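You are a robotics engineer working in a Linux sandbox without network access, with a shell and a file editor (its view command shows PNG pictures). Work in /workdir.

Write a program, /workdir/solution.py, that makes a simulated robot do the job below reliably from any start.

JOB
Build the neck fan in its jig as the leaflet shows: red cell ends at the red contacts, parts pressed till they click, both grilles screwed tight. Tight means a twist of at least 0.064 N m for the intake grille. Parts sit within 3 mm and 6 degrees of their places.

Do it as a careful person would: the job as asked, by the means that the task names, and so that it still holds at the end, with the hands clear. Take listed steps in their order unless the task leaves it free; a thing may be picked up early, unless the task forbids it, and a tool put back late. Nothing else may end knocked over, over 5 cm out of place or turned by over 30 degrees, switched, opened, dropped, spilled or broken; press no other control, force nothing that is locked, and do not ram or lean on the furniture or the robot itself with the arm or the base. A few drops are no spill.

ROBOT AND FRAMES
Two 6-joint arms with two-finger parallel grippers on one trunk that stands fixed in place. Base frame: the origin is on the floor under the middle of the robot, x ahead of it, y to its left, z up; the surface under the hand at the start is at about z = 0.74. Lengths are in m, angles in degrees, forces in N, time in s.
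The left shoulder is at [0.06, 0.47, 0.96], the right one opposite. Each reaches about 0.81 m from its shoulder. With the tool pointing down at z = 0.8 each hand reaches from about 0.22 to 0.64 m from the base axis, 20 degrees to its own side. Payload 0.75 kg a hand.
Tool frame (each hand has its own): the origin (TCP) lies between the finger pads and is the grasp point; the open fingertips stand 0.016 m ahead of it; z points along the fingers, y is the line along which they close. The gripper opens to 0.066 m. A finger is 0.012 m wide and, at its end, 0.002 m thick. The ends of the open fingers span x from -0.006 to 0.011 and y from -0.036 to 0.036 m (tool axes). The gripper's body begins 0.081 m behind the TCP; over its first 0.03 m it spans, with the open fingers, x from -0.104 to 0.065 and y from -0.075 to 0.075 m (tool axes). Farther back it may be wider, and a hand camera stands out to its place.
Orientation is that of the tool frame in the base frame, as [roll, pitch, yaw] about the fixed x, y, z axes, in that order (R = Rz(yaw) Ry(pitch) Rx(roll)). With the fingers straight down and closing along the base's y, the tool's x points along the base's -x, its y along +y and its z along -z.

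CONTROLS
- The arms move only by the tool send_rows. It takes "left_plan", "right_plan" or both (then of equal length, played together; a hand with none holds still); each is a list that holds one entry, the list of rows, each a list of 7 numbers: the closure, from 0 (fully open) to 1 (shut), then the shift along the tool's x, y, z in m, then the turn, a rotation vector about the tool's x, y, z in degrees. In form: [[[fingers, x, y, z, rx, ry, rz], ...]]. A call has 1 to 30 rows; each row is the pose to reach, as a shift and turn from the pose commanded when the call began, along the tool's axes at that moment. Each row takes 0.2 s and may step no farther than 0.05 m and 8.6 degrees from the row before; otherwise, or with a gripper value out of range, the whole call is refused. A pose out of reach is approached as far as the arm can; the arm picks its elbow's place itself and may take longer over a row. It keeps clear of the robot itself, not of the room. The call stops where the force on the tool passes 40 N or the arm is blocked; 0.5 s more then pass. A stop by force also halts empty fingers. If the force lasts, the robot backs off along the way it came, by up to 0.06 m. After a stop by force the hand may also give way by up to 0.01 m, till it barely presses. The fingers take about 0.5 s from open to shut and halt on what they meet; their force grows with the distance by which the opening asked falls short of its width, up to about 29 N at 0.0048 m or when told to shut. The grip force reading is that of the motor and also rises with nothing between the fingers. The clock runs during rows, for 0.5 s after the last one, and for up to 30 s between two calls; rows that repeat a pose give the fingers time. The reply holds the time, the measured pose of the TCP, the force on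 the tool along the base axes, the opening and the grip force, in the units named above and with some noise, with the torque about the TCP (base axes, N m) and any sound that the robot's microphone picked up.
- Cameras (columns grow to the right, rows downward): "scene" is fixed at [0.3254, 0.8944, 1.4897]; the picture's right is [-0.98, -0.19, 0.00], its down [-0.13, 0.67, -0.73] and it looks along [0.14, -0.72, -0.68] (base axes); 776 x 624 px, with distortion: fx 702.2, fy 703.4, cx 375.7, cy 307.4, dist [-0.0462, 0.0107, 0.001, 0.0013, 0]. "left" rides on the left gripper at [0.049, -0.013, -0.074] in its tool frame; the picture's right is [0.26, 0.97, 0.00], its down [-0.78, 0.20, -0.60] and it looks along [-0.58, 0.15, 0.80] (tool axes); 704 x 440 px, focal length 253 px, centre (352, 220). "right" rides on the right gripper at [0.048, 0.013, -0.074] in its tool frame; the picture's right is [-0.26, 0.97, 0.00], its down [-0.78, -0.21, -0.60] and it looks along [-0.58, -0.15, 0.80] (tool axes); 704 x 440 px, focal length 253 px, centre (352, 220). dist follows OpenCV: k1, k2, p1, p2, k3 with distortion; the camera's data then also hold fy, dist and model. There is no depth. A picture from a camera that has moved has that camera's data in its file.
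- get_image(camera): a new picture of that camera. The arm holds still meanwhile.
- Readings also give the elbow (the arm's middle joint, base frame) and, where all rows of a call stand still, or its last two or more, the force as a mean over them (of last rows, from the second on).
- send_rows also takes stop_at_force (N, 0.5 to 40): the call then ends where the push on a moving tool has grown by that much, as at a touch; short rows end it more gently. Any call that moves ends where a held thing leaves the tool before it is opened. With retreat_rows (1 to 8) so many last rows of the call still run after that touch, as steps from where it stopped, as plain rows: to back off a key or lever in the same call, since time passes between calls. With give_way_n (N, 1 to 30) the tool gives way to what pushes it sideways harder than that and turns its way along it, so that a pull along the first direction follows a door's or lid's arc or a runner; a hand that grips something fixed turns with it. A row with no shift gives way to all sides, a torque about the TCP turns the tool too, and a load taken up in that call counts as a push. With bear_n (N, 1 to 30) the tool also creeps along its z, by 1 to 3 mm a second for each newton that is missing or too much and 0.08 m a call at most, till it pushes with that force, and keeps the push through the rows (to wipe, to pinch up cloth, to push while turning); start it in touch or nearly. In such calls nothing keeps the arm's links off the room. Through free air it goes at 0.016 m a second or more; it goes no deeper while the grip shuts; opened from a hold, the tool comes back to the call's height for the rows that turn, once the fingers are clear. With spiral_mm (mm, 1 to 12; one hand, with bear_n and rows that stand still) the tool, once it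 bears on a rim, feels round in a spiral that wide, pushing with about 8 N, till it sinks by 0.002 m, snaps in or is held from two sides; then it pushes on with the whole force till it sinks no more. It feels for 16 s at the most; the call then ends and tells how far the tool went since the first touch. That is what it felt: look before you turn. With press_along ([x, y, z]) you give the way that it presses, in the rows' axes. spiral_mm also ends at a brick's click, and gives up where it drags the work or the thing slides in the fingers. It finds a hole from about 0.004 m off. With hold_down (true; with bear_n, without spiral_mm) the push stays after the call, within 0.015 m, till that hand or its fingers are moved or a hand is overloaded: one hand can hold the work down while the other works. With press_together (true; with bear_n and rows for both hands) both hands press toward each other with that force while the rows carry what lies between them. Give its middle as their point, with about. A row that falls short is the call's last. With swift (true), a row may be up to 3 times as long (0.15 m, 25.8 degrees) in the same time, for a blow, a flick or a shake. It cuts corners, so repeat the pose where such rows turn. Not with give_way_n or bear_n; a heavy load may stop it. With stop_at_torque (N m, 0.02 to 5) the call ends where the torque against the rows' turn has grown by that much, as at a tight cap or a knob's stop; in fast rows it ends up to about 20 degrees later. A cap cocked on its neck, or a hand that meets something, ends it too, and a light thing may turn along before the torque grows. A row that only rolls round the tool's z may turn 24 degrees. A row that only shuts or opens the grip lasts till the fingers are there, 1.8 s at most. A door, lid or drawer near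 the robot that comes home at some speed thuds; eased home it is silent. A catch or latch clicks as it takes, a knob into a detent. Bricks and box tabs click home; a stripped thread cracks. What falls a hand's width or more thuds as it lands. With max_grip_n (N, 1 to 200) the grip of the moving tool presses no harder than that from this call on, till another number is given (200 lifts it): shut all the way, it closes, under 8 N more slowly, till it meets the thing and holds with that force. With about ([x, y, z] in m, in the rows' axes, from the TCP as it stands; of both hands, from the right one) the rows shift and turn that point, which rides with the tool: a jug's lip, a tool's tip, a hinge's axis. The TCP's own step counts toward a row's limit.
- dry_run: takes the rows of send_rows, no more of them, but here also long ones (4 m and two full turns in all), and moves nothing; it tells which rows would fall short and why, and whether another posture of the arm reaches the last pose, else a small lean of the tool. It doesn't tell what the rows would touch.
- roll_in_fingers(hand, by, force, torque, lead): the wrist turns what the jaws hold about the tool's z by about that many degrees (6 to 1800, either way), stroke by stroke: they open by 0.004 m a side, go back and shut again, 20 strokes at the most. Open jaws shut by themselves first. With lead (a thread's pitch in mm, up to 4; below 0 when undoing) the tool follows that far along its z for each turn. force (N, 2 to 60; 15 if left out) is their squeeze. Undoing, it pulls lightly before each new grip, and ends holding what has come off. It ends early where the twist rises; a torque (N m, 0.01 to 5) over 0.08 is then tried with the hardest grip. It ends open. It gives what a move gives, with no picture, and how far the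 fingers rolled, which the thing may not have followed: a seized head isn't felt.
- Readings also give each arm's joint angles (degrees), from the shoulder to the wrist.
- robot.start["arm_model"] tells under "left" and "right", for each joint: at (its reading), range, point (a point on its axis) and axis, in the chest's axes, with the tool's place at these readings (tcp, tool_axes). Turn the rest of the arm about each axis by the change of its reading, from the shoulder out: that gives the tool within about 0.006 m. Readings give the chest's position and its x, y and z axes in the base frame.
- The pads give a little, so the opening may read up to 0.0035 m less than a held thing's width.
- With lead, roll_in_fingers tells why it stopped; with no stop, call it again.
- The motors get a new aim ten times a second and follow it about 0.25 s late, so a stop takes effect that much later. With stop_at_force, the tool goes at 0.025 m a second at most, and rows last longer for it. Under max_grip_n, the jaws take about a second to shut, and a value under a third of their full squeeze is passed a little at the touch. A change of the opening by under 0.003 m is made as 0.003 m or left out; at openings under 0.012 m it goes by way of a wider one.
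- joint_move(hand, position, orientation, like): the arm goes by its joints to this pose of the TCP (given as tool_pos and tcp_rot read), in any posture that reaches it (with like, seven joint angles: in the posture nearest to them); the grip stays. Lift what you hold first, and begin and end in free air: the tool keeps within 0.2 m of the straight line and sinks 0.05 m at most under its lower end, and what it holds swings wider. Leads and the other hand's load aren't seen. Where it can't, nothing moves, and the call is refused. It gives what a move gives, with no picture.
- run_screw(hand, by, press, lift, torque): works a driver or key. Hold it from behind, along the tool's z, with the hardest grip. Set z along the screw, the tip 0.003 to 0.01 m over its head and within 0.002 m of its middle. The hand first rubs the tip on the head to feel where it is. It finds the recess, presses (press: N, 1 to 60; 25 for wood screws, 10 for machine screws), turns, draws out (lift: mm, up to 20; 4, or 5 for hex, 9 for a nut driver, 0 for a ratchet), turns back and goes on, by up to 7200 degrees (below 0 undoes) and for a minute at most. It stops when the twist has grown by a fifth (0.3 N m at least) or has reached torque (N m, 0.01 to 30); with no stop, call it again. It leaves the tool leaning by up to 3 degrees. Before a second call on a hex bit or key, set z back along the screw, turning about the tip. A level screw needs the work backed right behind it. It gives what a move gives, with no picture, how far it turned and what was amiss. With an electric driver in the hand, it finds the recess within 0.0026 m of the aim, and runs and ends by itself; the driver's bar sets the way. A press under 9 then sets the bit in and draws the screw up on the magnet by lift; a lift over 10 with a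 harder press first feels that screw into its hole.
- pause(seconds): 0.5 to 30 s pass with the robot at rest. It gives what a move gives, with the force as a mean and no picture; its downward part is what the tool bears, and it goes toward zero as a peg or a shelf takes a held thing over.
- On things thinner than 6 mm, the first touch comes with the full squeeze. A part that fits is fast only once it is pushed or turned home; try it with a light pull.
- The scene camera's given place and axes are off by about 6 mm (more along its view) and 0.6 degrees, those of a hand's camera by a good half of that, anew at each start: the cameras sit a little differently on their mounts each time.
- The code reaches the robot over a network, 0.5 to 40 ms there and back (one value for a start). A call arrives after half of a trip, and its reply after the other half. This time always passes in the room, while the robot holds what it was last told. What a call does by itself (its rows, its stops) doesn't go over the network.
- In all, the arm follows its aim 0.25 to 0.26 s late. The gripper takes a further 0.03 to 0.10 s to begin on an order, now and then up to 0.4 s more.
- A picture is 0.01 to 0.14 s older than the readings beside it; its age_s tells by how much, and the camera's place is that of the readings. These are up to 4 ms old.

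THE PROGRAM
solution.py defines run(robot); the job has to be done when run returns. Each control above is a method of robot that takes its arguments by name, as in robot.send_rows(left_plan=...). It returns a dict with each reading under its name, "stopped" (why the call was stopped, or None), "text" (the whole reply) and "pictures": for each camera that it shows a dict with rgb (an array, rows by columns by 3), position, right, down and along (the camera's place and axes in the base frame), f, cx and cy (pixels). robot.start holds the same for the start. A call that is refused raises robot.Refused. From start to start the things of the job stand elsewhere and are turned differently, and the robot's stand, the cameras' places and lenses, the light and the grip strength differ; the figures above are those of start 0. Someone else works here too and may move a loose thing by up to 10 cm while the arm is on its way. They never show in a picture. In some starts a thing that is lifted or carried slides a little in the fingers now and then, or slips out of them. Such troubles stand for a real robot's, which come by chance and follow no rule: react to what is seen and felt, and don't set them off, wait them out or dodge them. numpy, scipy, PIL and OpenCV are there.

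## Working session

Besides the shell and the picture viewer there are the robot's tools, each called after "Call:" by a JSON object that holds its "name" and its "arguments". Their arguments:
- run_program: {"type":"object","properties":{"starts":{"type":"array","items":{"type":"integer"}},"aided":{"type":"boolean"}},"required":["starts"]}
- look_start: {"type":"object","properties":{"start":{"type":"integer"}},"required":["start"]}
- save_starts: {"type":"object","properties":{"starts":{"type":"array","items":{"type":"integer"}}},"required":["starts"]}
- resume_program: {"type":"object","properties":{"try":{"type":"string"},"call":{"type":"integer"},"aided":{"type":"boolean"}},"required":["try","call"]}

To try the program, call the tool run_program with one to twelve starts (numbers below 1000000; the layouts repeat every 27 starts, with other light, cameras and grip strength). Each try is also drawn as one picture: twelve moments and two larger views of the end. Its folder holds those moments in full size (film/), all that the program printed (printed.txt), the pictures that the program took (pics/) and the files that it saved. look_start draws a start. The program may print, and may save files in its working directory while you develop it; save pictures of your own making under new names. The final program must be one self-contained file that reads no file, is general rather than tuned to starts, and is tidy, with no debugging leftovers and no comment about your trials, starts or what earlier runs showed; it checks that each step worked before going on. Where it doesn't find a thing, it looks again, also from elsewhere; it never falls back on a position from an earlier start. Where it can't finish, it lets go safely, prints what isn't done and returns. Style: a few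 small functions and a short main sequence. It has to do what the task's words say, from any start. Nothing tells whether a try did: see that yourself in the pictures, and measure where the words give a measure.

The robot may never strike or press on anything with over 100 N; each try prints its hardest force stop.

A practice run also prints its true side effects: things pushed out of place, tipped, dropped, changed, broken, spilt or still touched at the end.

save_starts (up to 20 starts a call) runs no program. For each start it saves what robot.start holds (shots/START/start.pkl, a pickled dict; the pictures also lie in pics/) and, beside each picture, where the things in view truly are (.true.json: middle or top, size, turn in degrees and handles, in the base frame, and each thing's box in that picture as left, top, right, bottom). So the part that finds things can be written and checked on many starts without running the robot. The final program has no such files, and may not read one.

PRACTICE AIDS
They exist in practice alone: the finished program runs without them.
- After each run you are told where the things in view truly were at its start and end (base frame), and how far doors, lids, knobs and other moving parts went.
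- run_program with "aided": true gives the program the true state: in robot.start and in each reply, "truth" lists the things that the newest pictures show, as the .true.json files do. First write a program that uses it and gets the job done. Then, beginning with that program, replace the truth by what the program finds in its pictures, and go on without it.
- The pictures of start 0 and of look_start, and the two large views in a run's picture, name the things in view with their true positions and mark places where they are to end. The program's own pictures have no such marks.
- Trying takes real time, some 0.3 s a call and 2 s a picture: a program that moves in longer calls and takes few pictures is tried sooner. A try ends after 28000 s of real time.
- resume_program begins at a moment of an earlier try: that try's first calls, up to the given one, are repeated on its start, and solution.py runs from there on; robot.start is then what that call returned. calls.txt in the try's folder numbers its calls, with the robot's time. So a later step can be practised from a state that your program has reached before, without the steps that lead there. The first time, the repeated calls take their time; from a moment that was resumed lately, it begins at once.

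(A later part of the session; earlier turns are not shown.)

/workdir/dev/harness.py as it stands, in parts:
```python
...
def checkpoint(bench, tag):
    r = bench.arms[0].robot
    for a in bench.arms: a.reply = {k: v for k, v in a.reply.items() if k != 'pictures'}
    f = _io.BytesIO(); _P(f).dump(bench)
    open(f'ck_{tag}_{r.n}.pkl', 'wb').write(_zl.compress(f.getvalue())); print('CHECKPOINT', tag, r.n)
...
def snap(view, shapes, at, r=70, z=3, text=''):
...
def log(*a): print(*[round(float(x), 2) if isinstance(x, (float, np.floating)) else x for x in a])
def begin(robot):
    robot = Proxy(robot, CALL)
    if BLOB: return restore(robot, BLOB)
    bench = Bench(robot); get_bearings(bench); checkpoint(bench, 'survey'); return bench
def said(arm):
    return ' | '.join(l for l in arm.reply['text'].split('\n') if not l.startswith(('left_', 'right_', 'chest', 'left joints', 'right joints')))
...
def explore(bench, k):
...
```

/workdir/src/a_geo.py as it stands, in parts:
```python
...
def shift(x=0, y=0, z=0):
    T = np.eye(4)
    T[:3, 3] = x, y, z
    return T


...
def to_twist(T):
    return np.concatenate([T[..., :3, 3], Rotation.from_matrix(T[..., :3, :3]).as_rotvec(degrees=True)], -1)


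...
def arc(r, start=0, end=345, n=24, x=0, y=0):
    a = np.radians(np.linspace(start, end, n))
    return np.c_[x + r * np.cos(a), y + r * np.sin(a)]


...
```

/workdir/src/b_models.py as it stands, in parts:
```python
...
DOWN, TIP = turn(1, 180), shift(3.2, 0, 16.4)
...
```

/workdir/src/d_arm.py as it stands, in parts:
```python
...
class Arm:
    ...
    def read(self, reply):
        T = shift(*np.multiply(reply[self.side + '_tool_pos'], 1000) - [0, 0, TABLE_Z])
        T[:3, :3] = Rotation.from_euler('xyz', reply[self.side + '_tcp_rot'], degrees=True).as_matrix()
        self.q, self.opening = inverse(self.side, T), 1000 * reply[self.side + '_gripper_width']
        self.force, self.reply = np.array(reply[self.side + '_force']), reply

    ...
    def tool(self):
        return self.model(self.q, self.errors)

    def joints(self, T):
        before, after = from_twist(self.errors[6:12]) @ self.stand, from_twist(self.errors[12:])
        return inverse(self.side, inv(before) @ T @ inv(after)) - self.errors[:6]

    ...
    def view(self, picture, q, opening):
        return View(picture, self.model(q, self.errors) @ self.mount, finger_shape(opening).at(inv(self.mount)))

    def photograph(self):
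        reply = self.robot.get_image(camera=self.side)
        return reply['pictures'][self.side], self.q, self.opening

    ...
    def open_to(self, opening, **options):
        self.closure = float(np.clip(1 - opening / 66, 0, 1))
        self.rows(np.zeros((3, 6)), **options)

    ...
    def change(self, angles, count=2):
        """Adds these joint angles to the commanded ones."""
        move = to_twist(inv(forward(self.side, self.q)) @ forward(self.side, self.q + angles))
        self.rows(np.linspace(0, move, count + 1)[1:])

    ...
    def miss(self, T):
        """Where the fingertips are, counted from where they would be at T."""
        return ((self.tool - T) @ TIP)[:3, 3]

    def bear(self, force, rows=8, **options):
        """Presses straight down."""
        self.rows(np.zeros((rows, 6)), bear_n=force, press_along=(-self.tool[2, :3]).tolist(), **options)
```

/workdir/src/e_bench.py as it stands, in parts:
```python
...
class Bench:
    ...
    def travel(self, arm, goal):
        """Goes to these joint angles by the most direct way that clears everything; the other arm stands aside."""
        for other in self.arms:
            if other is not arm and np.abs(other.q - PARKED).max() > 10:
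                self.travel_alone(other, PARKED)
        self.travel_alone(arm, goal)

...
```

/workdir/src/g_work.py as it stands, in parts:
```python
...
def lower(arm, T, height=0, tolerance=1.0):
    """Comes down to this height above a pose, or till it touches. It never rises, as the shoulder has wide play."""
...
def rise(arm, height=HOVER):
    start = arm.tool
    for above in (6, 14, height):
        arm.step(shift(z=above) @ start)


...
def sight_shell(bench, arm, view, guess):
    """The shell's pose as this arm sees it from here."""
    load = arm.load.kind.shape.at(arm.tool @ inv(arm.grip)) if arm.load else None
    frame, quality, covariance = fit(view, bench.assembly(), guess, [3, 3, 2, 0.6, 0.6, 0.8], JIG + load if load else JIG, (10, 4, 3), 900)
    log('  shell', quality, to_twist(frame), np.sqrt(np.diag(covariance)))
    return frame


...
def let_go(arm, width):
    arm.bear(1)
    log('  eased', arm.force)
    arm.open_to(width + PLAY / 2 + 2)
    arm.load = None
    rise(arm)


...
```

```bash
cd /workdir; cat src/g_work.py; cat dev/harness.py dev/build.py dev/last.sh dev/snaps.py dev/lib.py dev/t6.py
```

```text
# ---------------------------------------------------------------- picking and placing

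def lower(arm, T, height=0, tolerance=1.0):
    """Comes down to this height above a pose, or till it touches. It never rises, as the shoulder has wide play."""
    for above in (28, 16, 10):
        if arm.miss(T)[2] > height + above + 4:
            arm.step(shift(z=height + above) @ T)
    trace = []
    for _ in range(30):
        *aside, above = arm.miss(shift(z=height) @ T)
        trace.append(f'{norm(aside):.1f}/{above:.1f}/{arm.force[2]:.0f}')
        if arm.force[2] > 6 or (above < 0.8 and norm(aside) < tolerance):
            break
        arm.creep(T, np.clip(0.7 * above, 0, 3) if norm(aside) < tolerance + 0.35 * above else 0)
    log('   lower', height, *trace)


def rise(arm, height=HOVER):
    start = arm.tool
    for above in (6, 14, height):
        arm.step(shift(z=above) @ start)


def sight_part(bench, arm, part, doubt):
    """Measures a part that lies on the table; False if it is not where it was."""
    view, ground = arm.view(*arm.photograph()), shift(*part.pose[:2, 3])
    shape = part.shape.at(inv(ground))
    frame, quality, _ = fit(view, shape, ground, [doubt, doubt, 1.5, 0.5, 0.5, 6 if part.kind.period else 0.1], JIG, (3 * doubt, 4, 3))
    log('  sight', part.name, quality, likeness(view, shape.at(frame), JIG), to_twist(inv(ground) @ frame))
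    snap(view, [shape.at(frame)], frame[:3, 3], text=f'sight {quality:.2f}')
    if quality * likeness(view, shape.at(frame), JIG) < 0.25:
        return False
    part.pose = frame @ inv(ground) @ part.pose
    return True


def pick(bench, part, leg):
    arm, grip = leg.arm, inv(part.pose) @ leg.source @ leg.grip
    arm.open_to(66)
    bench.travel(arm, arm.joints(shift(z=HOVER) @ part.pose @ grip))
    if not sight_part(bench, arm, part, 5):
        raise Trouble('lost')
    clear = part.shape.faces[..., 2].max() - (part.pose @ grip @ TIP)[2, 3] + 7
    lower(arm, part.pose @ grip, clear, 3)
    if not sight_part(bench, arm, part, 2):
        raise Trouble('lost')
    arm.open_to(leg.width + PLAY)
    lower(arm, part.pose @ grip, 0.5)
    arm.grip = inv(part.pose @ grip @ inv(leg.grip)) @ arm.tool
    arm.open_to(0)
    log('  closed', arm.opening, leg.width, arm.reply[arm.side + '_finger_force'])
    arm.load = part
    rise(arm)
    log('  lifted', arm.opening)


def sight_load(arm, view, others, spread=(1.5, 0.5, 0.8, 1, 3, 1)):
    """Measures how the part sits in the fingers; returns how sure that is."""
    pinch = arm.tool @ TIP
    shape = arm.load.kind.shape.at(inv(arm.grip @ TIP))
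    frame, quality, _ = fit(view, shape, pinch, spread, others, (8, 4, 3))
    log('  load', quality, likeness(view, shape.at(frame), others), to_twist(inv(pinch) @ frame))
    arm.grip = arm.grip @ TIP @ inv(frame) @ arm.tool
    return quality


def sight_shell(bench, arm, view, guess):
    """The shell's pose as this arm sees it from here."""
    load = arm.load.kind.shape.at(arm.tool @ inv(arm.grip)) if arm.load else None
    frame, quality, covariance = fit(view, bench.assembly(), guess, [3, 3, 2, 0.6, 0.6, 0.8], JIG + load if load else JIG, (10, 4, 3), 900)
    log('  shell', quality, to_twist(frame), np.sqrt(np.diag(covariance)))
    return frame


def align(bench, arm, target, height, shell):
    view = arm.view(*arm.photograph())
    sight_load(arm, view, bench.assembly().at(shell) + JIG)
    shell = sight_shell(bench, arm, view, shell)
    pose = arm.tool @ inv(arm.grip)
    log('  offset', to_twist(shift(*-target[:3, 3]) @ inv(shell) @ pose @ inv(target) @ shift(*target[:3, 3])))
    snap(view, [arm.load.kind.shape.at(pose), bench.assembly().at(shell)], (arm.tool @ TIP)[:3, 3], 110, 2, f'align {height}')
    return shell


GATES = {'motor': (30, 10), 'impeller': (20,), 'cell': (12,), 'switch board': (5,), 'charge board': (5,), 'socket cover': (14,),
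         'button cover': (12,), 'grille': (7,), 'pad': (6,), 'button': (7,)}


def let_go(arm, width):
    arm.bear(1)
    log('  eased', arm.force)
    arm.open_to(width + PLAY / 2 + 2)
    arm.load = None
    rise(arm)


def set_down(bench, part, leg):
    arm = leg.arm
    bench.travel(arm, arm.joints(shift(z=HOVER) @ leg.target @ arm.grip))
    view = arm.view(*arm.photograph())
    sight_load(arm, view, JIG)
    lower(arm, leg.target @ arm.grip, -6, 3)
    pose = arm.tool @ inv(arm.grip)
    log('  down', to_twist(pose), arm.force)
    let_go(arm, leg.width)
    part.pose = pose if lean(pose) > 45 else level(pose) @ part.kind.rests[-1]


def bring(bench, part, leg):
    arm, target = leg.arm, leg.target
    bench.travel(arm, arm.joints(shift(z=HOVER) @ target @ arm.grip))
    shell = align(bench, arm, target, HOVER, np.eye(4))
    for gate in GATES[part.name]:
        lower(arm, shell @ target @ arm.grip, gate + 7, 3)
        shell = align(bench, arm, target, gate + 7, shell)
        lower(arm, shell @ target @ arm.grip, gate + 1.5, 0.7)
    return shell


def free_turn(arm, poses, relief):
    """How far each of these tool poses, 10 degrees apart clockwise, can be turned on."""
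    free = np.tile(strain(arm, poses, 66, relief) < 6, 2)
    return np.array([10 * (np.cumprod(free[k:k + 18]).sum() - 1) for k in range(36)])


def twist_tight(arm, axis, angle):
    """One stroke; whether the thread came to its stop and bore a firm twist."""
    arm.wind(axis, max(angle, 5), stop_at_torque=0.1)
    log('  stroke', angle, arm.q, (arm.tool @ TIP)[:3, 3], arm.opening, arm.force, arm.reply[arm.side + '_moment'], arm.reply['stopped'])
    for _ in range(5 if arm.reply['stopped'] else 0):
        arm.wind(axis, 2.5)
        log('     twist', arm.reply[arm.side + '_moment'], arm.q[5], arm.opening)
        if arm.reply[arm.side + '_moment'][2] > 0.3:
            return True
    return False


def screw(bench, part, arm, shell):
    relief, spins = bench.relief(without=part), turn(2, np.arange(0, -360, -10))
    held = shift(*part.goal[:3, 3]) @ spins @ shift(*-part.goal[:3, 3]) @ arm.tool
    starts = np.array([part.goal @ spins @ grip for grip, _ in part.kind.holds])
    turns = np.array([free_turn(arm, poses, relief) for poses in starts])
    merit = turns - 2 * lean(starts) - 3 * np.minimum(strain(arm, starts, 66, relief), 6)
    best = np.unravel_index(merit.argmax(), merit.shape)
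    angle = free_turn(arm, held, relief)[0]
    for _ in range(int(1800 / turns[best])):
        if twist_tight(arm, (shell @ part.goal)[:3, 3], angle):
            return True
        arm.open_to(66)
        arm.load, part.pose, angle = None, part.goal, turns[best]
        rise(arm, 25)
        bench.travel(arm, arm.joints(shift(z=35) @ starts[best]))
        v = arm.view(*arm.photograph()); shell = sight_shell(bench, arm, v, shell)
        F,q,_=fit(v,GRILLE,shell@part.goal@shift(z=2),[.3,.3,3,1,1,.1],bench.assembly().at(shell)); log('  INSPECT',q,to_twist(inv(shell)@F))
        lower(arm, shell @ starts[best], 1.5)
        arm.open_to(0)
        log('  regrip', (arm.tool @ TIP)[:3, 3], arm.opening)
    return False


# ================= development harness
import pickle as _pk, base64 as _b64, zlib as _zl, time as _tm, io as _io
np.set_printoptions(precision=2, suppress=True, linewidth=170)
class Proxy:
    def __init__(s, r, n=0): s.r, s.n, s.start, s.Refused = r, n, r.start, r.Refused
    def __getattr__(s, k):
        f = getattr(s.r, k)
        def g(**kw):
            out = f(**kw); s.n += 1; s.last = out
            return out
        return g
class _P(_pk.Pickler):
    def persistent_id(s, o):
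        if isinstance(o, Proxy): return 'robot'
        if isinstance(o, Kind): return 'K' + [n for n in KINDS if KINDS[n] is o][0]
        if isinstance(o, type) and o.__name__ in ('Bench', 'Arm', 'Part', 'Shape', 'View'): return 'C' + o.__name__
def checkpoint(bench, tag):
    r = bench.arms[0].robot
    for a in bench.arms: a.reply = {k: v for k, v in a.reply.items() if k != 'pictures'}
    f = _io.BytesIO(); _P(f).dump(bench)
    open(f'ck_{tag}_{r.n}.pkl', 'wb').write(_zl.compress(f.getvalue())); print('CHECKPOINT', tag, r.n)
def restore(robot, blob):
    class U(_pk.Unpickler):
        def persistent_load(s, i): return robot if i == 'robot' else KINDS[i[1:]] if i[0] == 'K' else globals()[i[1:]]
    b = U(_io.BytesIO(_zl.decompress(_b64.b64decode(blob)))).load()
    for a in b.arms: a.read(robot.start)
    for p, st in zip(b.parts, STEPS):
        if not p.fitted: p.goal = shift(*st[1:])
    return b
_shots = []
def snap(view, shapes, at, r=70, z=3, text=''):
    c = view.project(apply(inv(view.pose), np.array(at, float)))
    M = np.float32([[z, 0, z * (r - c[0])], [0, z, z * (r - c[1])]])
    img = cv2.warpAffine(np.clip(view.rgb, 0, 255).astype(np.uint8), M, (2 * r * z, 2 * r * z), flags=cv2.INTER_CUBIC)
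    for k, S in enumerate(shapes):
        oth = sum([view.hand] + [O.at(inv(view.pose)) for O in shapes if O is not S])
        for p in visible_edges(view, S, inv(view.pose), oth, 1200)[1]: cv2.circle(img, tuple(np.int32(np.round(M @ [*p, 1]))), 0, [(255, 0, 255), (255, 255, 0), (0, 255, 255)][k], -1)
    cv2.putText(img, f'{len(_shots)} {text}', (3, 14), 0, .5, (255, 255, 255)); _shots.append(1)
    cv2.imwrite(f'snap_{len(_shots) - 1:03d}.png', img[:, :, ::-1])
def log(*a): print(*[round(float(x), 2) if isinstance(x, (float, np.floating)) else x for x in a])
def begin(robot):
    robot = Proxy(robot, CALL)
    if BLOB: return restore(robot, BLOB)
    bench = Bench(robot); get_bearings(bench); checkpoint(bench, 'survey'); return bench
def said(arm):
    return ' | '.join(l for l in arm.reply['text'].split('\n') if not l.startswith(('left_', 'right_', 'chest', 'left joints', 'right joints')))
def inspect(bench, arm, part, shell):
    arm.open_to(66)
    v = arm.view(*arm.photograph()); X = sight_shell(bench, arm, v, shell)
    F, q, c = fit(v, part.kind.shape, X @ part.goal, [1, 1, 4, 2, 2, 2 if part.kind.period else .1], bench.assembly().at(X), (10, 4, 3)); log('  INSPECT', q, to_twist(inv(X) @ F))
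    snap(v, [part.kind.shape.at(F), bench.assembly().at(X)], F[:3, 3], 110, 2, 'after')
def fetch(bench, part):
    while True:
        leg = bench.route(part); log('==', part.name, leg.arm.side, leg.final, lean(leg.source @ leg.grip), lean(leg.target @ leg.grip), leg.target[:3, 3])
        pick(bench, part, leg)
        if leg.final: return leg
        set_down(bench, part, leg); checkpoint(bench, 'leg')
def explore(bench, k):
    part = bench.parts[k]; leg = fetch(bench, part); arm = leg.arm
    shell = bring(bench, part, leg); checkpoint(bench, f'above{k}')
    def off(): return (arm.tool @ inv(arm.grip) - shell @ leg.target)[:3, 3]
    lower(arm, shell @ leg.target @ arm.grip, -3, 3); log('  touch', off(), arm.force, said(arm))
    if off()[2] > 2.5:
        arm.bear(9, spiral_mm=3); log('  spiral', off(), arm.force, said(arm))
    for f in (10, 14, 18, 23, 29):
        if 'snap' in arm.reply['text']: break
        arm.bear(f); log('  bear', f, off(), arm.force, said(arm))
    ok = 'snap' in arm.reply['text']
    shell = align(bench, arm, leg.target, 0, shell)
    let_go(arm, leg.width); inspect(bench, arm, part, shell)
    part.pose, part.fitted = part.goal, True
    checkpoint(bench, f'done{k}')
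    return ok
"""build.py experiment.py [checkpoint]"""
import sys,glob,base64
s=''.join(open(f).read() for f in sorted(glob.glob('/workdir/src/[a-y]_*.py')))
s+=open('/workdir/dev/harness.py').read()
if len(sys.argv)>2:
    f=sorted(glob.glob(sys.argv[2]))[-1]; n=int(f[:-4].split('_')[-1]); print(f,n)
    s+=f'\nBLOB={base64.b64encode(open(f,"rb").read())!r}\nCALL={n}\n'
else: s+='\nBLOB=None\nCALL=0\n'
s+=open(sys.argv[1]).read()
compile(s,'solution.py','exec'); open('/workdir/solution.py','w').write(s)
#!/bin/bash
cat $(ls -d /workdir/runs/* | tail -1)/printed.txt | cut -c1-${1:-260}
import sys,glob,cv2,numpy as np
d=sorted(glob.glob('/workdir/runs/*'+(sys.argv[1] if len(sys.argv)>1 and sys.argv[1]!='-' else '')+'*'))[-1]
F=sorted(glob.glob(d+'/snap_*.png')); print(d,len(F))
if len(sys.argv)>2: F=[F[i] for i in eval('np.r_['+sys.argv[2]+']') if -len(F)<=i<len(F)]
F=F[-12:]
ims=[cv2.imread(f) for f in F]; cols=min(4 if len(ims)!=6 else 3,len(ims)); h=max(i.shape[0] for i in ims); w=max(i.shape[1] for i in ims)
M=np.zeros((h*-(-len(ims)//cols),w*cols,3),np.uint8)
for k,i in enumerate(ims): M[(k//cols)*h:(k//cols)*h+i.shape[0],(k%cols)*w:(k%cols)*w+i.shape[1]]=i
if len(ims)>8: M=cv2.resize(M,None,fx=.75,fy=.75,interpolation=cv2.INTER_AREA)
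cv2.imwrite('/workdir/v/a.png',M)
import sys,pickle,json,glob,time
for _f in sorted(glob.glob('/workdir/src/[a-y]_*.py')): exec(compile(open(_f).read(),_f,'exec'))
np.set_printoptions(precision=2, suppress=True, linewidth=170)
def sheet(ims,cols,path='/workdir/v/a.png'):
    h=max(i.shape[0] for i in ims); w=max(i.shape[1] for i in ims)
    M=np.zeros((h*-(-len(ims)//cols),w*cols,3),np.uint8)
    for k,i in enumerate(ims): M[(k//cols)*h:(k//cols)*h+i.shape[0],(k%cols)*w:(k%cols)*w+i.shape[1]]=i
    cv2.imwrite(path,M[:,:,::-1])
def truth(s):
    things={}
    for f in glob.glob(f'/workdir/shots/{s%27}/pics/*.true.json'):
        for t in json.load(open(f))['things']: things[t['name'],tuple(t['centre'])]=t
    return list(things.values())
def campose(p):
    T=shift(*(np.array(p['position'])*1000-[0,0,740])); T[:3,:3]=Rotation.from_matrix(np.c_[p['right'],p['down'],p['along']]).as_matrix(); return T
def overlay(img,view,shape,frame,col=(255,0,255),others=None,z=1):
    T=inv(view.pose)@frame
    oth=sum(S for S in (view.hand, others and others.at(inv(view.pose))) if S)
    own,uv,n,c=visible_edges(view,shape,T,oth,1500)
    for p in uv: cv2.circle(img,tuple(np.int32((p+0.5)*z-0.5+0.5)),0,col,-1)
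    return img
def mount_of(side,p,o):
    v=View(p,turn(0,180)@MOUNT[side],None)
    X,q,c=fit(v,finger_shape(o),turn(0,180),[3,3,3,.2,.2,.2],reaches=(30,10,4,3))
    return inv(X)@v.pose,q
class Fake:
    start={s+k:v for s in SIGN for k,v in {'_tool_pos':[.3,0,1],'_tcp_rot':[180,0,180],'_gripper_width':.066,'_force':[0,0,0]}.items()}
NAMES={'blower motor':'motor','white impeller':'impeller','purple cell':'cell','intake grille':'grille','orange button':'button','neck pad':'pad'}
SHAPES={n:k.shape for n,k in KINDS.items()}
def true_parts(s):
    """name, frame on the table in the jig's frame"""
    T=truth(s); sh=[t for t in T if 'shell' in t['name']][0]; o=np.array(sh['centre'])*1000-[83.5,0,0]; out=[]
    for t in T:
        n=NAMES.get(t['name'],t['name']); c=np.array(t['centre'])*1000-o
        if n not in SHAPES: continue
        yaw=t.get('yaw_deg',t.get('yaw',t.get('turn',0)))
        F=shift(c[0],c[1])@turn(2,yaw+90)
        if 'cover' in n: F=F@shift(-55)
        if n=='pad': F=F@shift(17.5)
        out.append((n,F))
    return out
def calibrated(s,log,verbose=False):
    sh=[t for t in truth(s) if 'shell' in t['name']][0]; o=np.array(sh['centre'])*1000-[83.5,0,0]; arms={}
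    for side in SIGN:
        arm=Arm(Fake,side); L=[l[1:] for l in log if l[0]==side]; arm.stand=shift(-o[0],-o[1])
        arm.mount,q=mount_of(side,L[0][0],L[0][2])
        for k in (5,6,4,0,2):
            v=arm.view(*L[k])
            G=[np.eye(4)]+[P for sc,P in search(v,JIG+SHELL,360,covered(v,None),(0,0),60)][:1]
            X,q,c=max((fit(v,JIG+SHELL,P,[20,20,10,4,4,4],reaches=(20,10,4,3),count=800) for P in G),key=lambda r:r[1])
            if verbose: print(side,k,round(q,2),to_twist(X))
            if q>0.7: arm.learn(L[k][1],inv(X)@v.pose,c)
        arms[side]=arm
    return arms
def load_views(s):
    out=[]
    for d in pickle.load(open(f'/tmp/views{s}.pkl','rb')):
        v=View.__new__(View); v.__dict__=dict(d); v.hand=Shape(**d['hand']); out.append(v)
    return out
def zoom(view,shape,frame,r=40,z=4,others=None,draw=True,at=None):
    c=view.project(apply(inv(view.pose)@frame,shape.faces.reshape(-1,3).mean(0) if at is None else np.array(at,float)))
    M=np.float32([[z,0,z*(r-c[0])],[0,z,z*(r-c[1])]]); img=cv2.warpAffine(np.clip(view.rgb,0,255).astype(np.uint8),M,(2*r*z,2*r*z),flags=cv2.INTER_CUBIC)
    if draw:
        oth=sum(S for S in (view.hand, others and others.at(inv(view.pose))) if S)
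        own,uv,n,cc=visible_edges(view,shape,inv(view.pose)@frame,oth,1500)
        for p in uv: cv2.circle(img,tuple(np.int32(np.round(M@[*p,1]))),1,(255,0,255),-1)
    return img
from lib import *
def bench_of(s):
    T=truth(s); sh=[t for t in T if 'shell' in t['name']][0]; o=np.array(sh['centre'])*1000-[83.5,0,0]
    b=Bench(Fake); stand=shift(-o[0],-o[1])
    for a in b.arms: a.stand=stand
    b.furniture=JIG+LEAFLET.at(shift({22:251,11:289,3:328,0:312}.get(s,280)))+prism(oblong(300,1300,15),0,95,DARK).at(stand)
    b.top=View({'rgb': np.zeros((350, 275, 3)), 'f': 2500, 'cx': 125, 'cy': 175}, shift(z=1e4) @ turn(0, 180), None); b.top.rgb[:,125-45:]=TABLE
    tp=true_parts(s)
    for n in KINDS:
        L=sorted([F for m,F in tp if m==n],key=lambda F:-F[1,3]); P=[p for p in b.parts if p.name==n]
        if len(L)<len(P): print(s,'missing',n); 
        for p,F in zip(P,L): p.pose=F@KINDS[n].rests[0]
    return b,o
if __name__=='__main__':
  for s in map(int,sys.argv[1:]):
    b,o=bench_of(s); t=time.time(); out=[]
    for p in b.parts:
        if p.pose is None: continue
        txt=p.name[:4]+':'
        for _ in range(5):
            try: arm,T,grip,w,target,final=b.route(p); T=T@grip
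            except Trouble as e: txt+='FAIL'; break
            txt+=f'{arm.side[0].upper()}{lean(T):.0f}/{lean(target@grip):.0f}'+(f'({b.cost:.1f})' if final else '>')
            p.pose=target if final or lean(target)>45 else level(target)@p.kind.rests[-1]
            if final: break
        p.pose=p.goal; p.fitted=True; out.append(txt)
    print(s,o[:2],f'{time.time()-t:.0f}s',' '.join(out),flush=True)
```

```bash
cd /workdir; cat dev/x6.py; ls -la dev/x*.py; ls runs/031_start2 | head -80; tail -60 runs/031_start2/printed.txt | cut -c1-220
```

```text
def run(robot):
    bench=begin(robot); shell,target,side=bench.keep; arm=bench.arms[0]; part=arm.load
    def off(): return (arm.tool @ inv(arm.grip) - shell @ target)[:3, 3]
    def show(t): log(t,off(),arm.q[5],arm.opening,arm.force,arm.reply[arm.side+'_moment'],said(arm))
    def pic(t):
        v=arm.view(*arm.photograph()); snap(v,[],(arm.tool@TIP)[:3,3],140,2,t)
    arm.change([0,.6,0,0,0,0]); show('start'); pic('0')
    for k in range(22):
        arm.rows([[0,0,0,0,0,1],[0,0,0,0,0,2],[0,0,0,0,0,2],[0,0,0,0,0,2]]); show(2*k+2)
        if k in (5,12,21): pic(str(2*k+2))
    for k in range(14):
        arm.rows([[0,0,0,0,0,-1],[0,0,0,0,0,-2],[0,0,0,0,0,-2],[0,0,0,0,0,-2]]); show(-2*k-2)
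-rw-r--r-- 1 agent agent  388 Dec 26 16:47 dev/x1.py
-rw-r--r-- 1 agent agent  521 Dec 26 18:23 dev/x2.py
-rw-r--r-- 1 agent agent 1442 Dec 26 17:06 dev/x3.py
-rw-r--r-- 1 agent agent 1440 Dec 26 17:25 dev/x4.py
-rw-r--r-- 1 agent agent 1427 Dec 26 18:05 dev/x5.py
-rw-r--r-- 1 agent agent  702 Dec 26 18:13 dev/x6.py
calls.txt
ck_above12_1100.pkl
ck_done10_868.pkl
ck_done11_1020.pkl
ck_done12_1118.pkl
ck_leg_1061.pkl
ck_leg_712.pkl
film
film.png
pics
printed.txt
snap_000.png
snap_001.png
snap_002.png
snap_003.png
snap_004.png
snap_005.png
snap_006.png
snap_007.png
snap_008.png
snap_009.png
snap_010.png
snap_011.png
snap_012.png
snap_013.png
snap_014.png
snap_015.png
snap_016.png
snap_017.png
snap_018.png
snap_019.png
solution.py
   lower 1.5 1.7/12.5/1 0.6/9.5/1 0.1/6.8/2 0.2/3.4/1 0.7/1.1/2 0.2/-0.7/1
  regrip [  0.28 -66.56  41.18] 46.8
  stroke 170 [ 56.99  55.97  50.01  -1.4   75.36 135.05] [ -0.02 -63.58  40.4 ] 46.8 [2.7 5.2 6.6] [0.09, 0.05, 0.04] None
  shell 0.71 [ 0.49  0.94  0.84  0.05  0.26 -0.27] [0.13 0.16 0.21 0.12 0.13 0.08]
  INSPECT 0.62 [  0.17 -65.86  35.82   0.08   0.03  -0.  ]
   lower 1.5 3.2/15.2/1 0.3/10.8/0 0.8/9.5/1 0.5/5.5/1 0.6/3.4/2 0.7/0.9/2 1.4/0.4/2 0.9/0.3/1
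  regrip [  0.41 -66.59  42.25] 46.4
  stroke 170 [ 56.95  55.36  50.97  -1.33  74.65 134.71] [ -0.19 -64.01  41.64] 46.4 [0.7 0.6 4. ] [0.06, -0.01, 0.06] None
  shell 0.72 [ 0.31  0.97  0.63 -0.03  0.16 -0.29] [0.12 0.14 0.2  0.11 0.12 0.07]
  INSPECT 0.64 [  0.09 -65.75  35.57  -0.28   0.54  -0.  ]
   lower 1.5 3.0/12.9/1 1.7/8.8/1 0.6/7.8/2 0.8/5.1/2 1.3/3.6/2 0.5/-1.0/1
  regrip [  0.21 -69.02  38.16] 45.6
  stroke 170 [56.96 56.31 49.87 -0.79 75.06 74.68] [ -3.67 -64.04  37.72] 45.6 [-3.1 -2.7 -0.5] [0.17, -0.18, -0.17] stopped in row 15 (right hand): the torque grew by the amount asked; the commanded pose is now the meas
     twist [-0.05, -0.02, 0.5] 75.44 45.6
TIGHT True
  shell 0.72 [ 0.71  0.79  0.26 -0.18  0.2  -0.66] [0.16 0.12 0.28 0.16 0.17 0.08]
  INSPECT 0.77 [  0.02 -66.32  34.62   0.72   2.04   0.  ]
CHECKPOINT done11 1020
== pad right False 8.04 8.0 [-125.   50.    0.]
  sight pad 0.83 0.95 [ 0.07  0.88  0.35 -0.02 -0.12  0.26]
   lower 16.17 2.7/10.2/1 0.6/7.2/2 0.9/6.7/1 0.9/2.7/2 1.6/0.9/3 1.4/-3.3/-0
  sight pad 0.8 0.93 [-0.23 -1.03 -1.27  0.06 -0.01 -0.06]
   lower 0.5 2.3/12.3/1 1.0/11.7/1 3.0/11.7/1 1.3/5.8/2 1.3/2.3/1 1.0/1.8/1 0.3/-1.3/-0
  closed 24.0 24.2 32.9
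  lifted 24.0
  load 0.39 0.35 [ 2.41  0.58 -0.05 -0.85 -4.9   1.1 ]
   lower -6 1.6/11.5/-0 0.7/10.5/3 0.7/8.7/4 0.7/5.8/5 1.1/5.7/8
  down [-125.07   51.12   -0.1    -0.19   -0.41  179.99] [-2.9 -9.   7.6]
  eased [-1.4 -1.9  3.1]
CHECKPOINT leg 1061
== pad left True 8.0 8.0 [185.6   0.   22.5]
  sight pad 0.82 0.96 [-3.91  1.34  0.26 -0.15  0.08 -1.11]
   lower 16.12 2.2/10.3/1 1.2/6.4/2 2.0/2.4/2 1.1/0.9/2 1.1/0.6/2
  sight pad 0.82 0.94 [-0.25  0.33  0.14 -0.03  0.03  0.02]
   lower 0.5 1.6/11.2/1 0.7/7.9/2 0.8/6.2/3 0.9/2.5/2 1.6/0.2/2 0.5/-0.3/1
  closed 24.0 24.2 33.3
  lifted 24.0
  load 0.75 0.74 [ 0.12  0.68 -0.3  -0.3  -0.03  0.36]
  shell 0.66 [ 0.9   0.82  0.67  0.22 -0.11 -0.49] [0.27 0.37 0.69 0.29 0.34 0.15]
  offset [-7.41  4.5  50.65  0.88  1.11 -0.5 ]
   lower 13 0.2/10.0/2 0.2/6.7/2 0.1/4.0/1 0.5/1.7/1 2.1/-1.7/1
  load 0.81 0.79 [ 0.02  0.05  0.07  0.07  0.14 -0.14]
  shell 0.67 [ 0.8   1.16  0.54  0.39 -0.11 -0.54] [0.76 1.19 0.93 0.3  0.47 0.57]
  offset [-1.45  1.32 10.91  0.12  0.5   0.14]
   lower 7.5 1.9/3.7/1 0.6/-1.0/0
CHECKPOINT above12 1100
   lower -3 0.6/9.5/0 0.8/9.2/1 0.5/7.0/2 0.4/3.9/4 0.6/3.3/5 0.6/3.2/7
  touch [ 0.6  -0.2   0.37] [-7.8  6.9  7.4] t: 1676.5
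  bear 10 [ 0.76 -0.4   0.12] [-11.    8.1  12.1] t: 1678.6
  bear 14 [ 0.86 -0.3  -0.18] [-12.2  10.   14.8] t: 1680.7
  bear 18 [ 0.92 -0.2  -0.73] [-15.2  11.3  18.5] t: 1682.8
  bear 23 [ 1.07 -0.21 -0.74] [-16.7  13.2  23.1] t: 1685.0
  bear 29 [ 2.4  -1.66 -2.66] [-17.5  12.4  28.3] t: 1687.0
  load 0.85 0.8 [ 1.06  0.1  -1.74  0.29 -0.49 -0.29]
  shell 0.64 [ 1.21  1.09  0.25  0.08 -0.02 -0.6 ] [0.8  1.31 0.98 0.29 0.48 0.62]
  offset [ 1.29 -0.48  0.01 -0.93 -0.38  0.25]
  eased [-4.   3.8  1. ]
  shell 0.52 [-0.51  0.66  1.31  0.66 -0.1   0.25] [0.25 0.4  0.76 0.35 0.35 0.15]
  INSPECT 0.77 [186.49  -0.53  22.49   0.18  -2.01  -0.31]
CHECKPOINT done12 1118
```

View /workdir/start0/pics/000_scene.png

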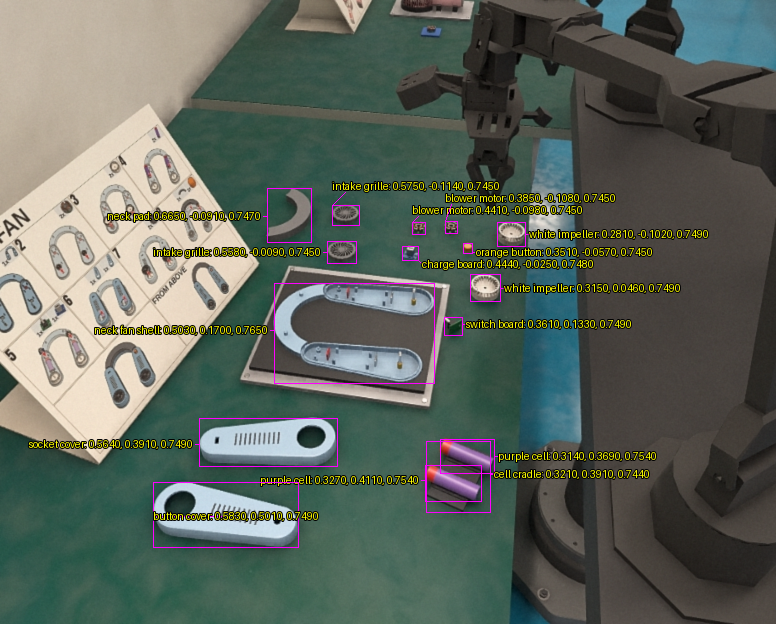

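```bash
cd /workdir; python dev/snaps.py 031 "16,17,18,19"; ls v pics runs/009_start0 runs/031_start2/pics | head -150
```

```text
/workdir/runs/031_start2 20
pics:

runs/009_start0:
calls.txt
film
film.png
log.pkl
pics
printed.txt
solution.py

runs/031_start2/pics:
1009_right.json
1009_right.png
1025_right.json
1025_right.png
1042_right.json
1042_right.png
1060_right.json
1060_right.png
1078_right.json
1078_right.png
1094_right.json
1094_right.png
1097_right.json
1097_right.png
1106_right.json
1106_right.png
1124_right.json
1124_right.png
1143_left.json
1143_left.png
1151_left.json
1151_left.png
1166_left.json
1166_left.png
1175_left.json
1175_left.png
1187_left.json
1187_left.png
1194_left.json
1194_left.png
739_left.json
739_left.png
744_right.json
744_right.png
751_right.json
751_right.png
766_right.json
766_right.png
785_left.json
785_left.png
792_left.json
792_left.png
805_left.json
805_left.png
813_left.json
813_left.png
833_left.json
833_left.png
852_left.json
852_left.png
872_left.json
872_left.png
888_left.json
888_left.png
904_left.json
904_left.png
922_left.json
922_left.png
939_left.json
939_left.png
944_right.json
944_right.png
951_right.json
951_right.png
965_right.json
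965_right.png
973_right.json
973_right.png
990_right.json
990_right.png

v:
a.png
b.png
p00.png
p01.png
p02.png
p03.png
p04.png
p05.png
p06.png
p07.png
p08.png
p09.png
p10.png
p11.png
p12.png
p13.png
p14.png
p15.png
p16.png
p17.png
p18.png
p19.png
p20.png
p21.png
p22.png
p23.png
p24.png
p25.png
p26.png
p27.png
p28.png
p29.png
p30.png
p31.png
p32.png
p33.png
p34.png
p35.png
p36.png
p37.png
p38.png
p39.png
p40.png
p41.png
scenes0.png
scenes12.png
scenes16.png
scenes4.png
scenes8.png
```

View /workdir/v/a.png

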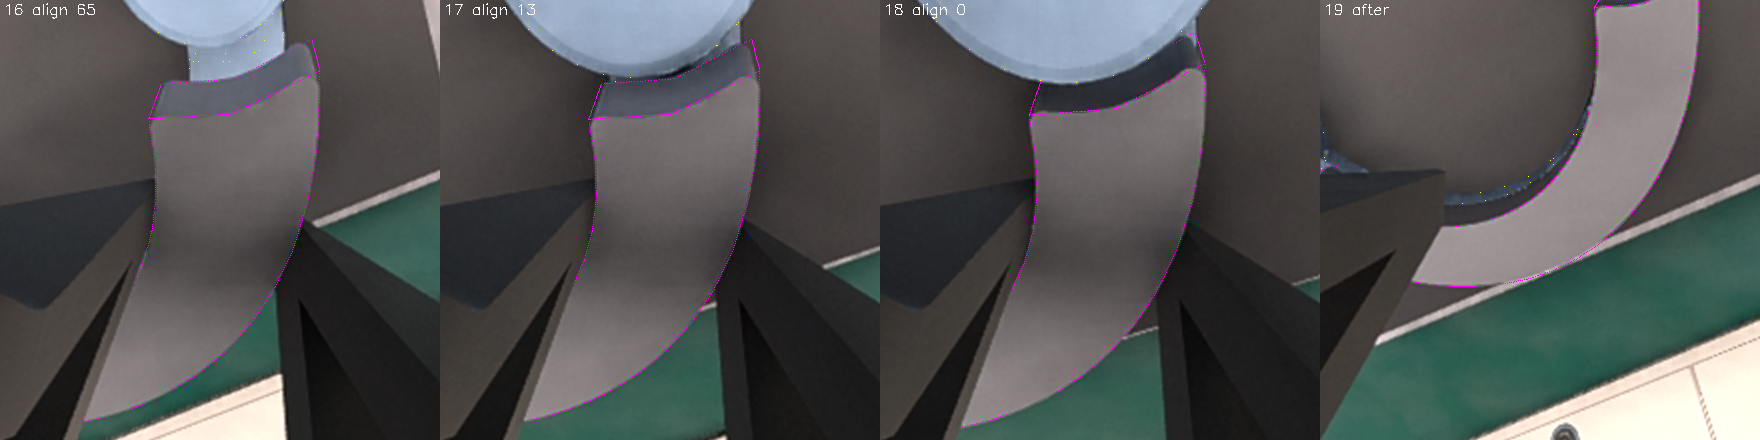

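View /workdir/runs/031_start2/film.png

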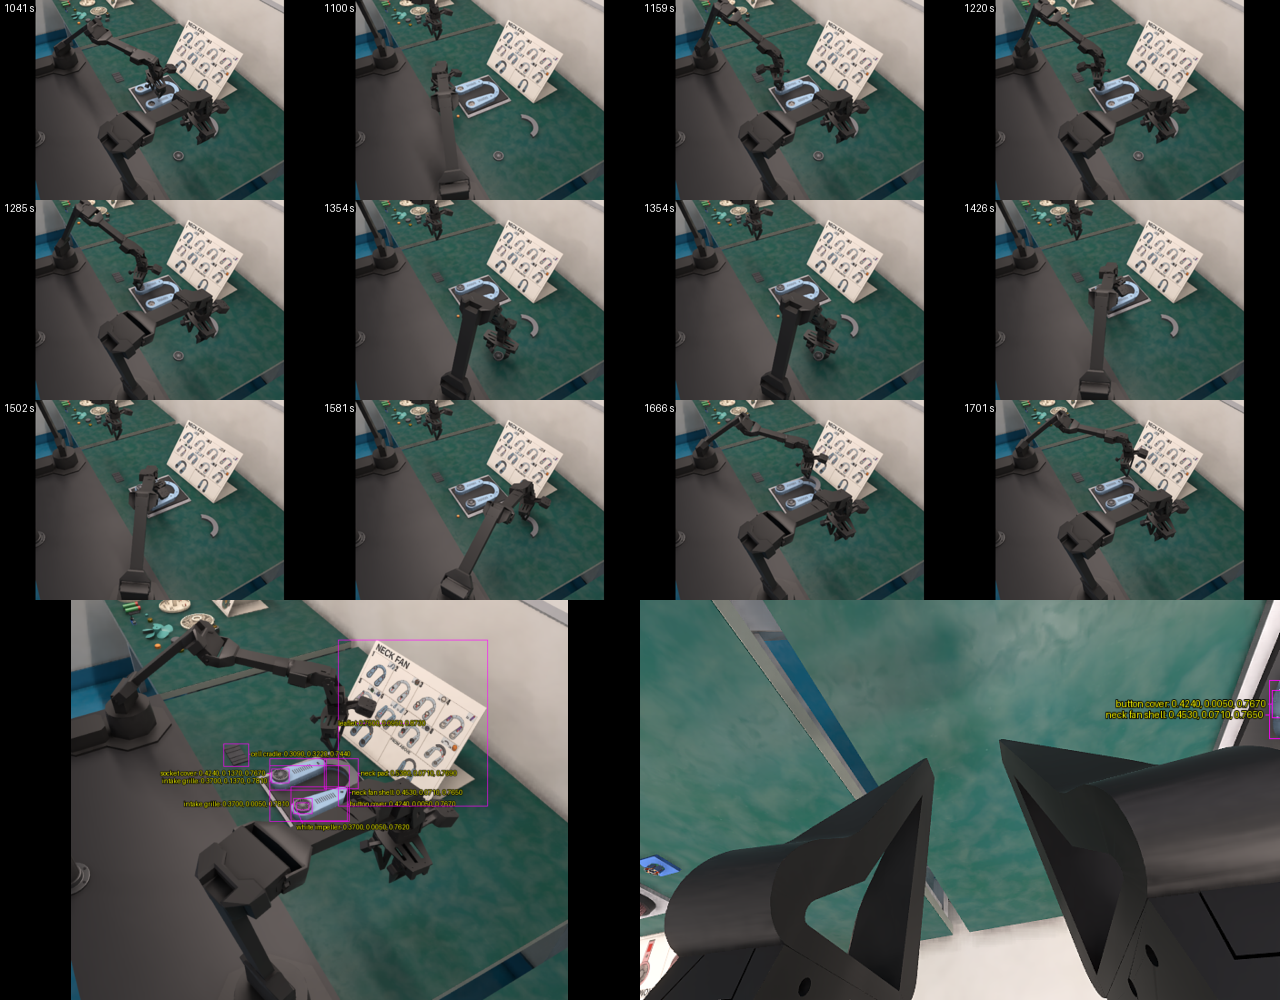

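```bash
cd /workdir; python -c "
import cv2,numpy as np
a=cv2.imread('runs/031_start2/pics/1166_left.png'); b=cv2.imread('runs/031_start2/pics/1194_left.png')
cv2.imwrite('v/a.png',cv2.resize(np.vstack([a,b]),None,fx=1.6,fy=1.6,interpolation=cv2.INTER_CUBIC))
"; grep -n "snap\|click" runs/031_start2/calls.txt | head; sed -n 1100,1125p runs/031_start2/calls.txt | cut -c1-250; tail -30 runs/031_start2/calls.txt | cut -c1-250
```

```text
1100 1672.0 s send_rows
1101 1672.9 s send_rows
1102 1673.8 s send_rows
1103 1674.7 s send_rows
1104 1675.6 s send_rows
1105 1676.5 s send_rows
1106 1678.6 s send_rows
1107 1680.7 s send_rows
1108 1682.8 s send_rows
1109 1685.0 s send_rows
1110 1687.0 s send_rows
1111 1687.0 s get_image
1112 1689.3 s send_rows
1113 1690.6 s send_rows
1114 1691.9 s send_rows
1115 1693.8 s send_rows
1116 1699.5 s send_rows
1117 1700.8 s send_rows
1118 1700.8 s get_image
1089 1660.0 s joint_move
1090 1661.4 s joint_move
1091 1661.4 s get_image
1092 1663.7 s send_rows
1093 1665.6 s send_rows
1094 1667.3 s send_rows
1095 1668.2 s send_rows
1096 1669.1 s send_rows
1097 1670.0 s send_rows
1098 1670.9 s send_rows
1099 1670.9 s get_image
1100 1672.0 s send_rows
1101 1672.9 s send_rows
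1102 1673.8 s send_rows
1103 1674.7 s send_rows
1104 1675.6 s send_rows
1105 1676.5 s send_rows
1106 1678.6 s send_rows
1107 1680.7 s send_rows
1108 1682.8 s send_rows
1109 1685.0 s send_rows
1110 1687.0 s send_rows
1111 1687.0 s get_image
1112 1689.3 s send_rows
1113 1690.6 s send_rows
1114 1691.9 s send_rows
1115 1693.8 s send_rows
1116 1699.5 s send_rows
1117 1700.8 s send_rows
1118 1700.8 s get_image
```

View /workdir/v/a.png

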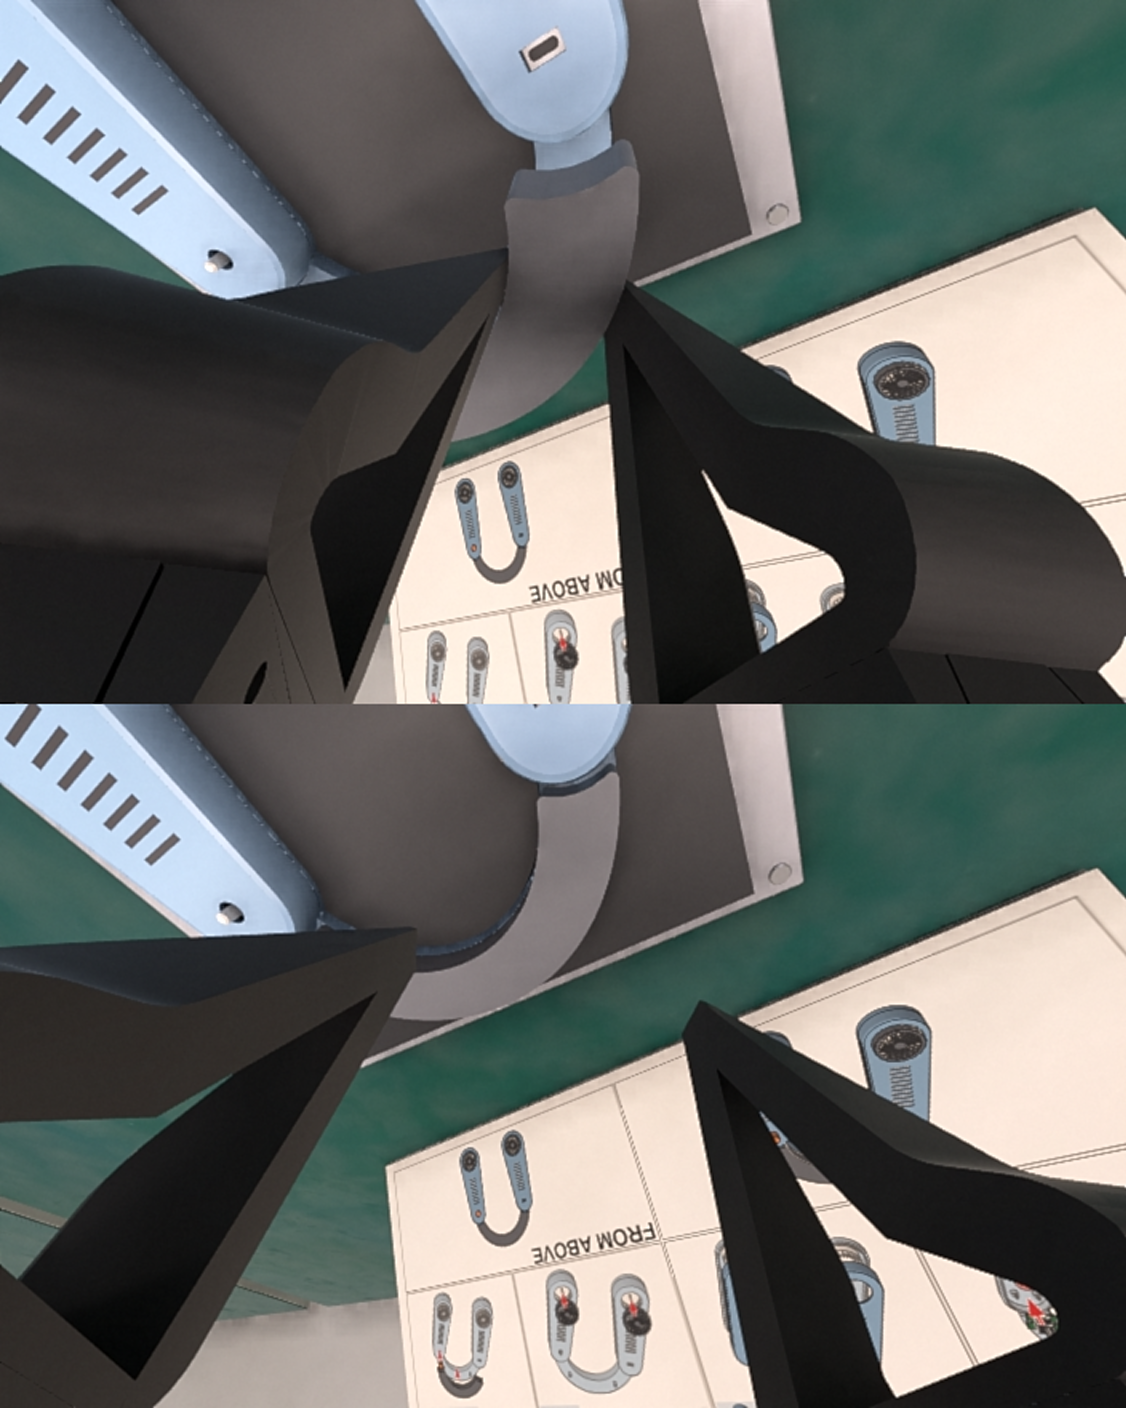

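```bash
cd /workdir/dev; python - <<'E'
s=open('harness.py').read()
s=s.replace("out = f(**kw); s.n += 1; s.last = out\n","out = f(**kw); s.n += 1; s.last = out\n            for l in out.get('text', '').split('\\n'):\n                if 'heard' in l and k != 'get_image': print('    [', s.n, l, ']')\n")
open('harness.py','w').write(s)
E
cat > x7.py <<'E'
def run(robot):
    bench=begin(robot); arm=bench.arms[0]; part=bench.parts[12]
    grip=min(part.kind.holds,key=lambda h: norm(to_twist(inv(part.goal@h[0])@shift(z=-65)@arm.tool)))[0]
    T=part.goal@grip; log('grip',(T@TIP)[:3,3])
    def pic(t):
        v=arm.view(*arm.photograph()); X=sight_shell(bench,arm,v,np.eye(4)); snap(v,[],(arm.tool@TIP)[:3,3],140,2,t)
    # pull test
    arm.open_to(24+14); lower(arm,T,0.5); arm.open_to(0); log('closed',arm.opening); pic('held')
    for k in range(5):
        arm.change([0,-1,0,0,0,0]); log('pull',arm.miss(T),arm.force,arm.opening,said(arm))
    pic('pulled')
    lower(arm,T,-3,3); log('down',arm.miss(T),arm.force)
    for f in (6,10,14): arm.bear(f); log('  bear', f, arm.miss(T), arm.force, said(arm))
    let_go(arm,24); arm.open_to(0)
    for a in (0,35):
        x,y=arc(66,a,a,1,119.6)[0]
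        P=shift(x,y,36)@shift(*-(T@TIP)[:3,3])@T
        bench.travel(arm,arm.joints(shift(z=40)@P)); lower(arm,P,-3,2); log('touch',arm.miss(P),arm.force)
        for f in (10,15,20,25,30): arm.bear(f); log('  bear', f, arm.miss(P), arm.force, said(arm))
        pic('pressed'); arm.bear(1); rise(arm,40)
    checkpoint(bench,'padded')
    explore(bench,13)
E
python build.py x7.py '/workdir/runs/031_start2/ck_done12*'
```

```text
/workdir/runs/031_start2/ck_done12_1118.pkl 1118
```

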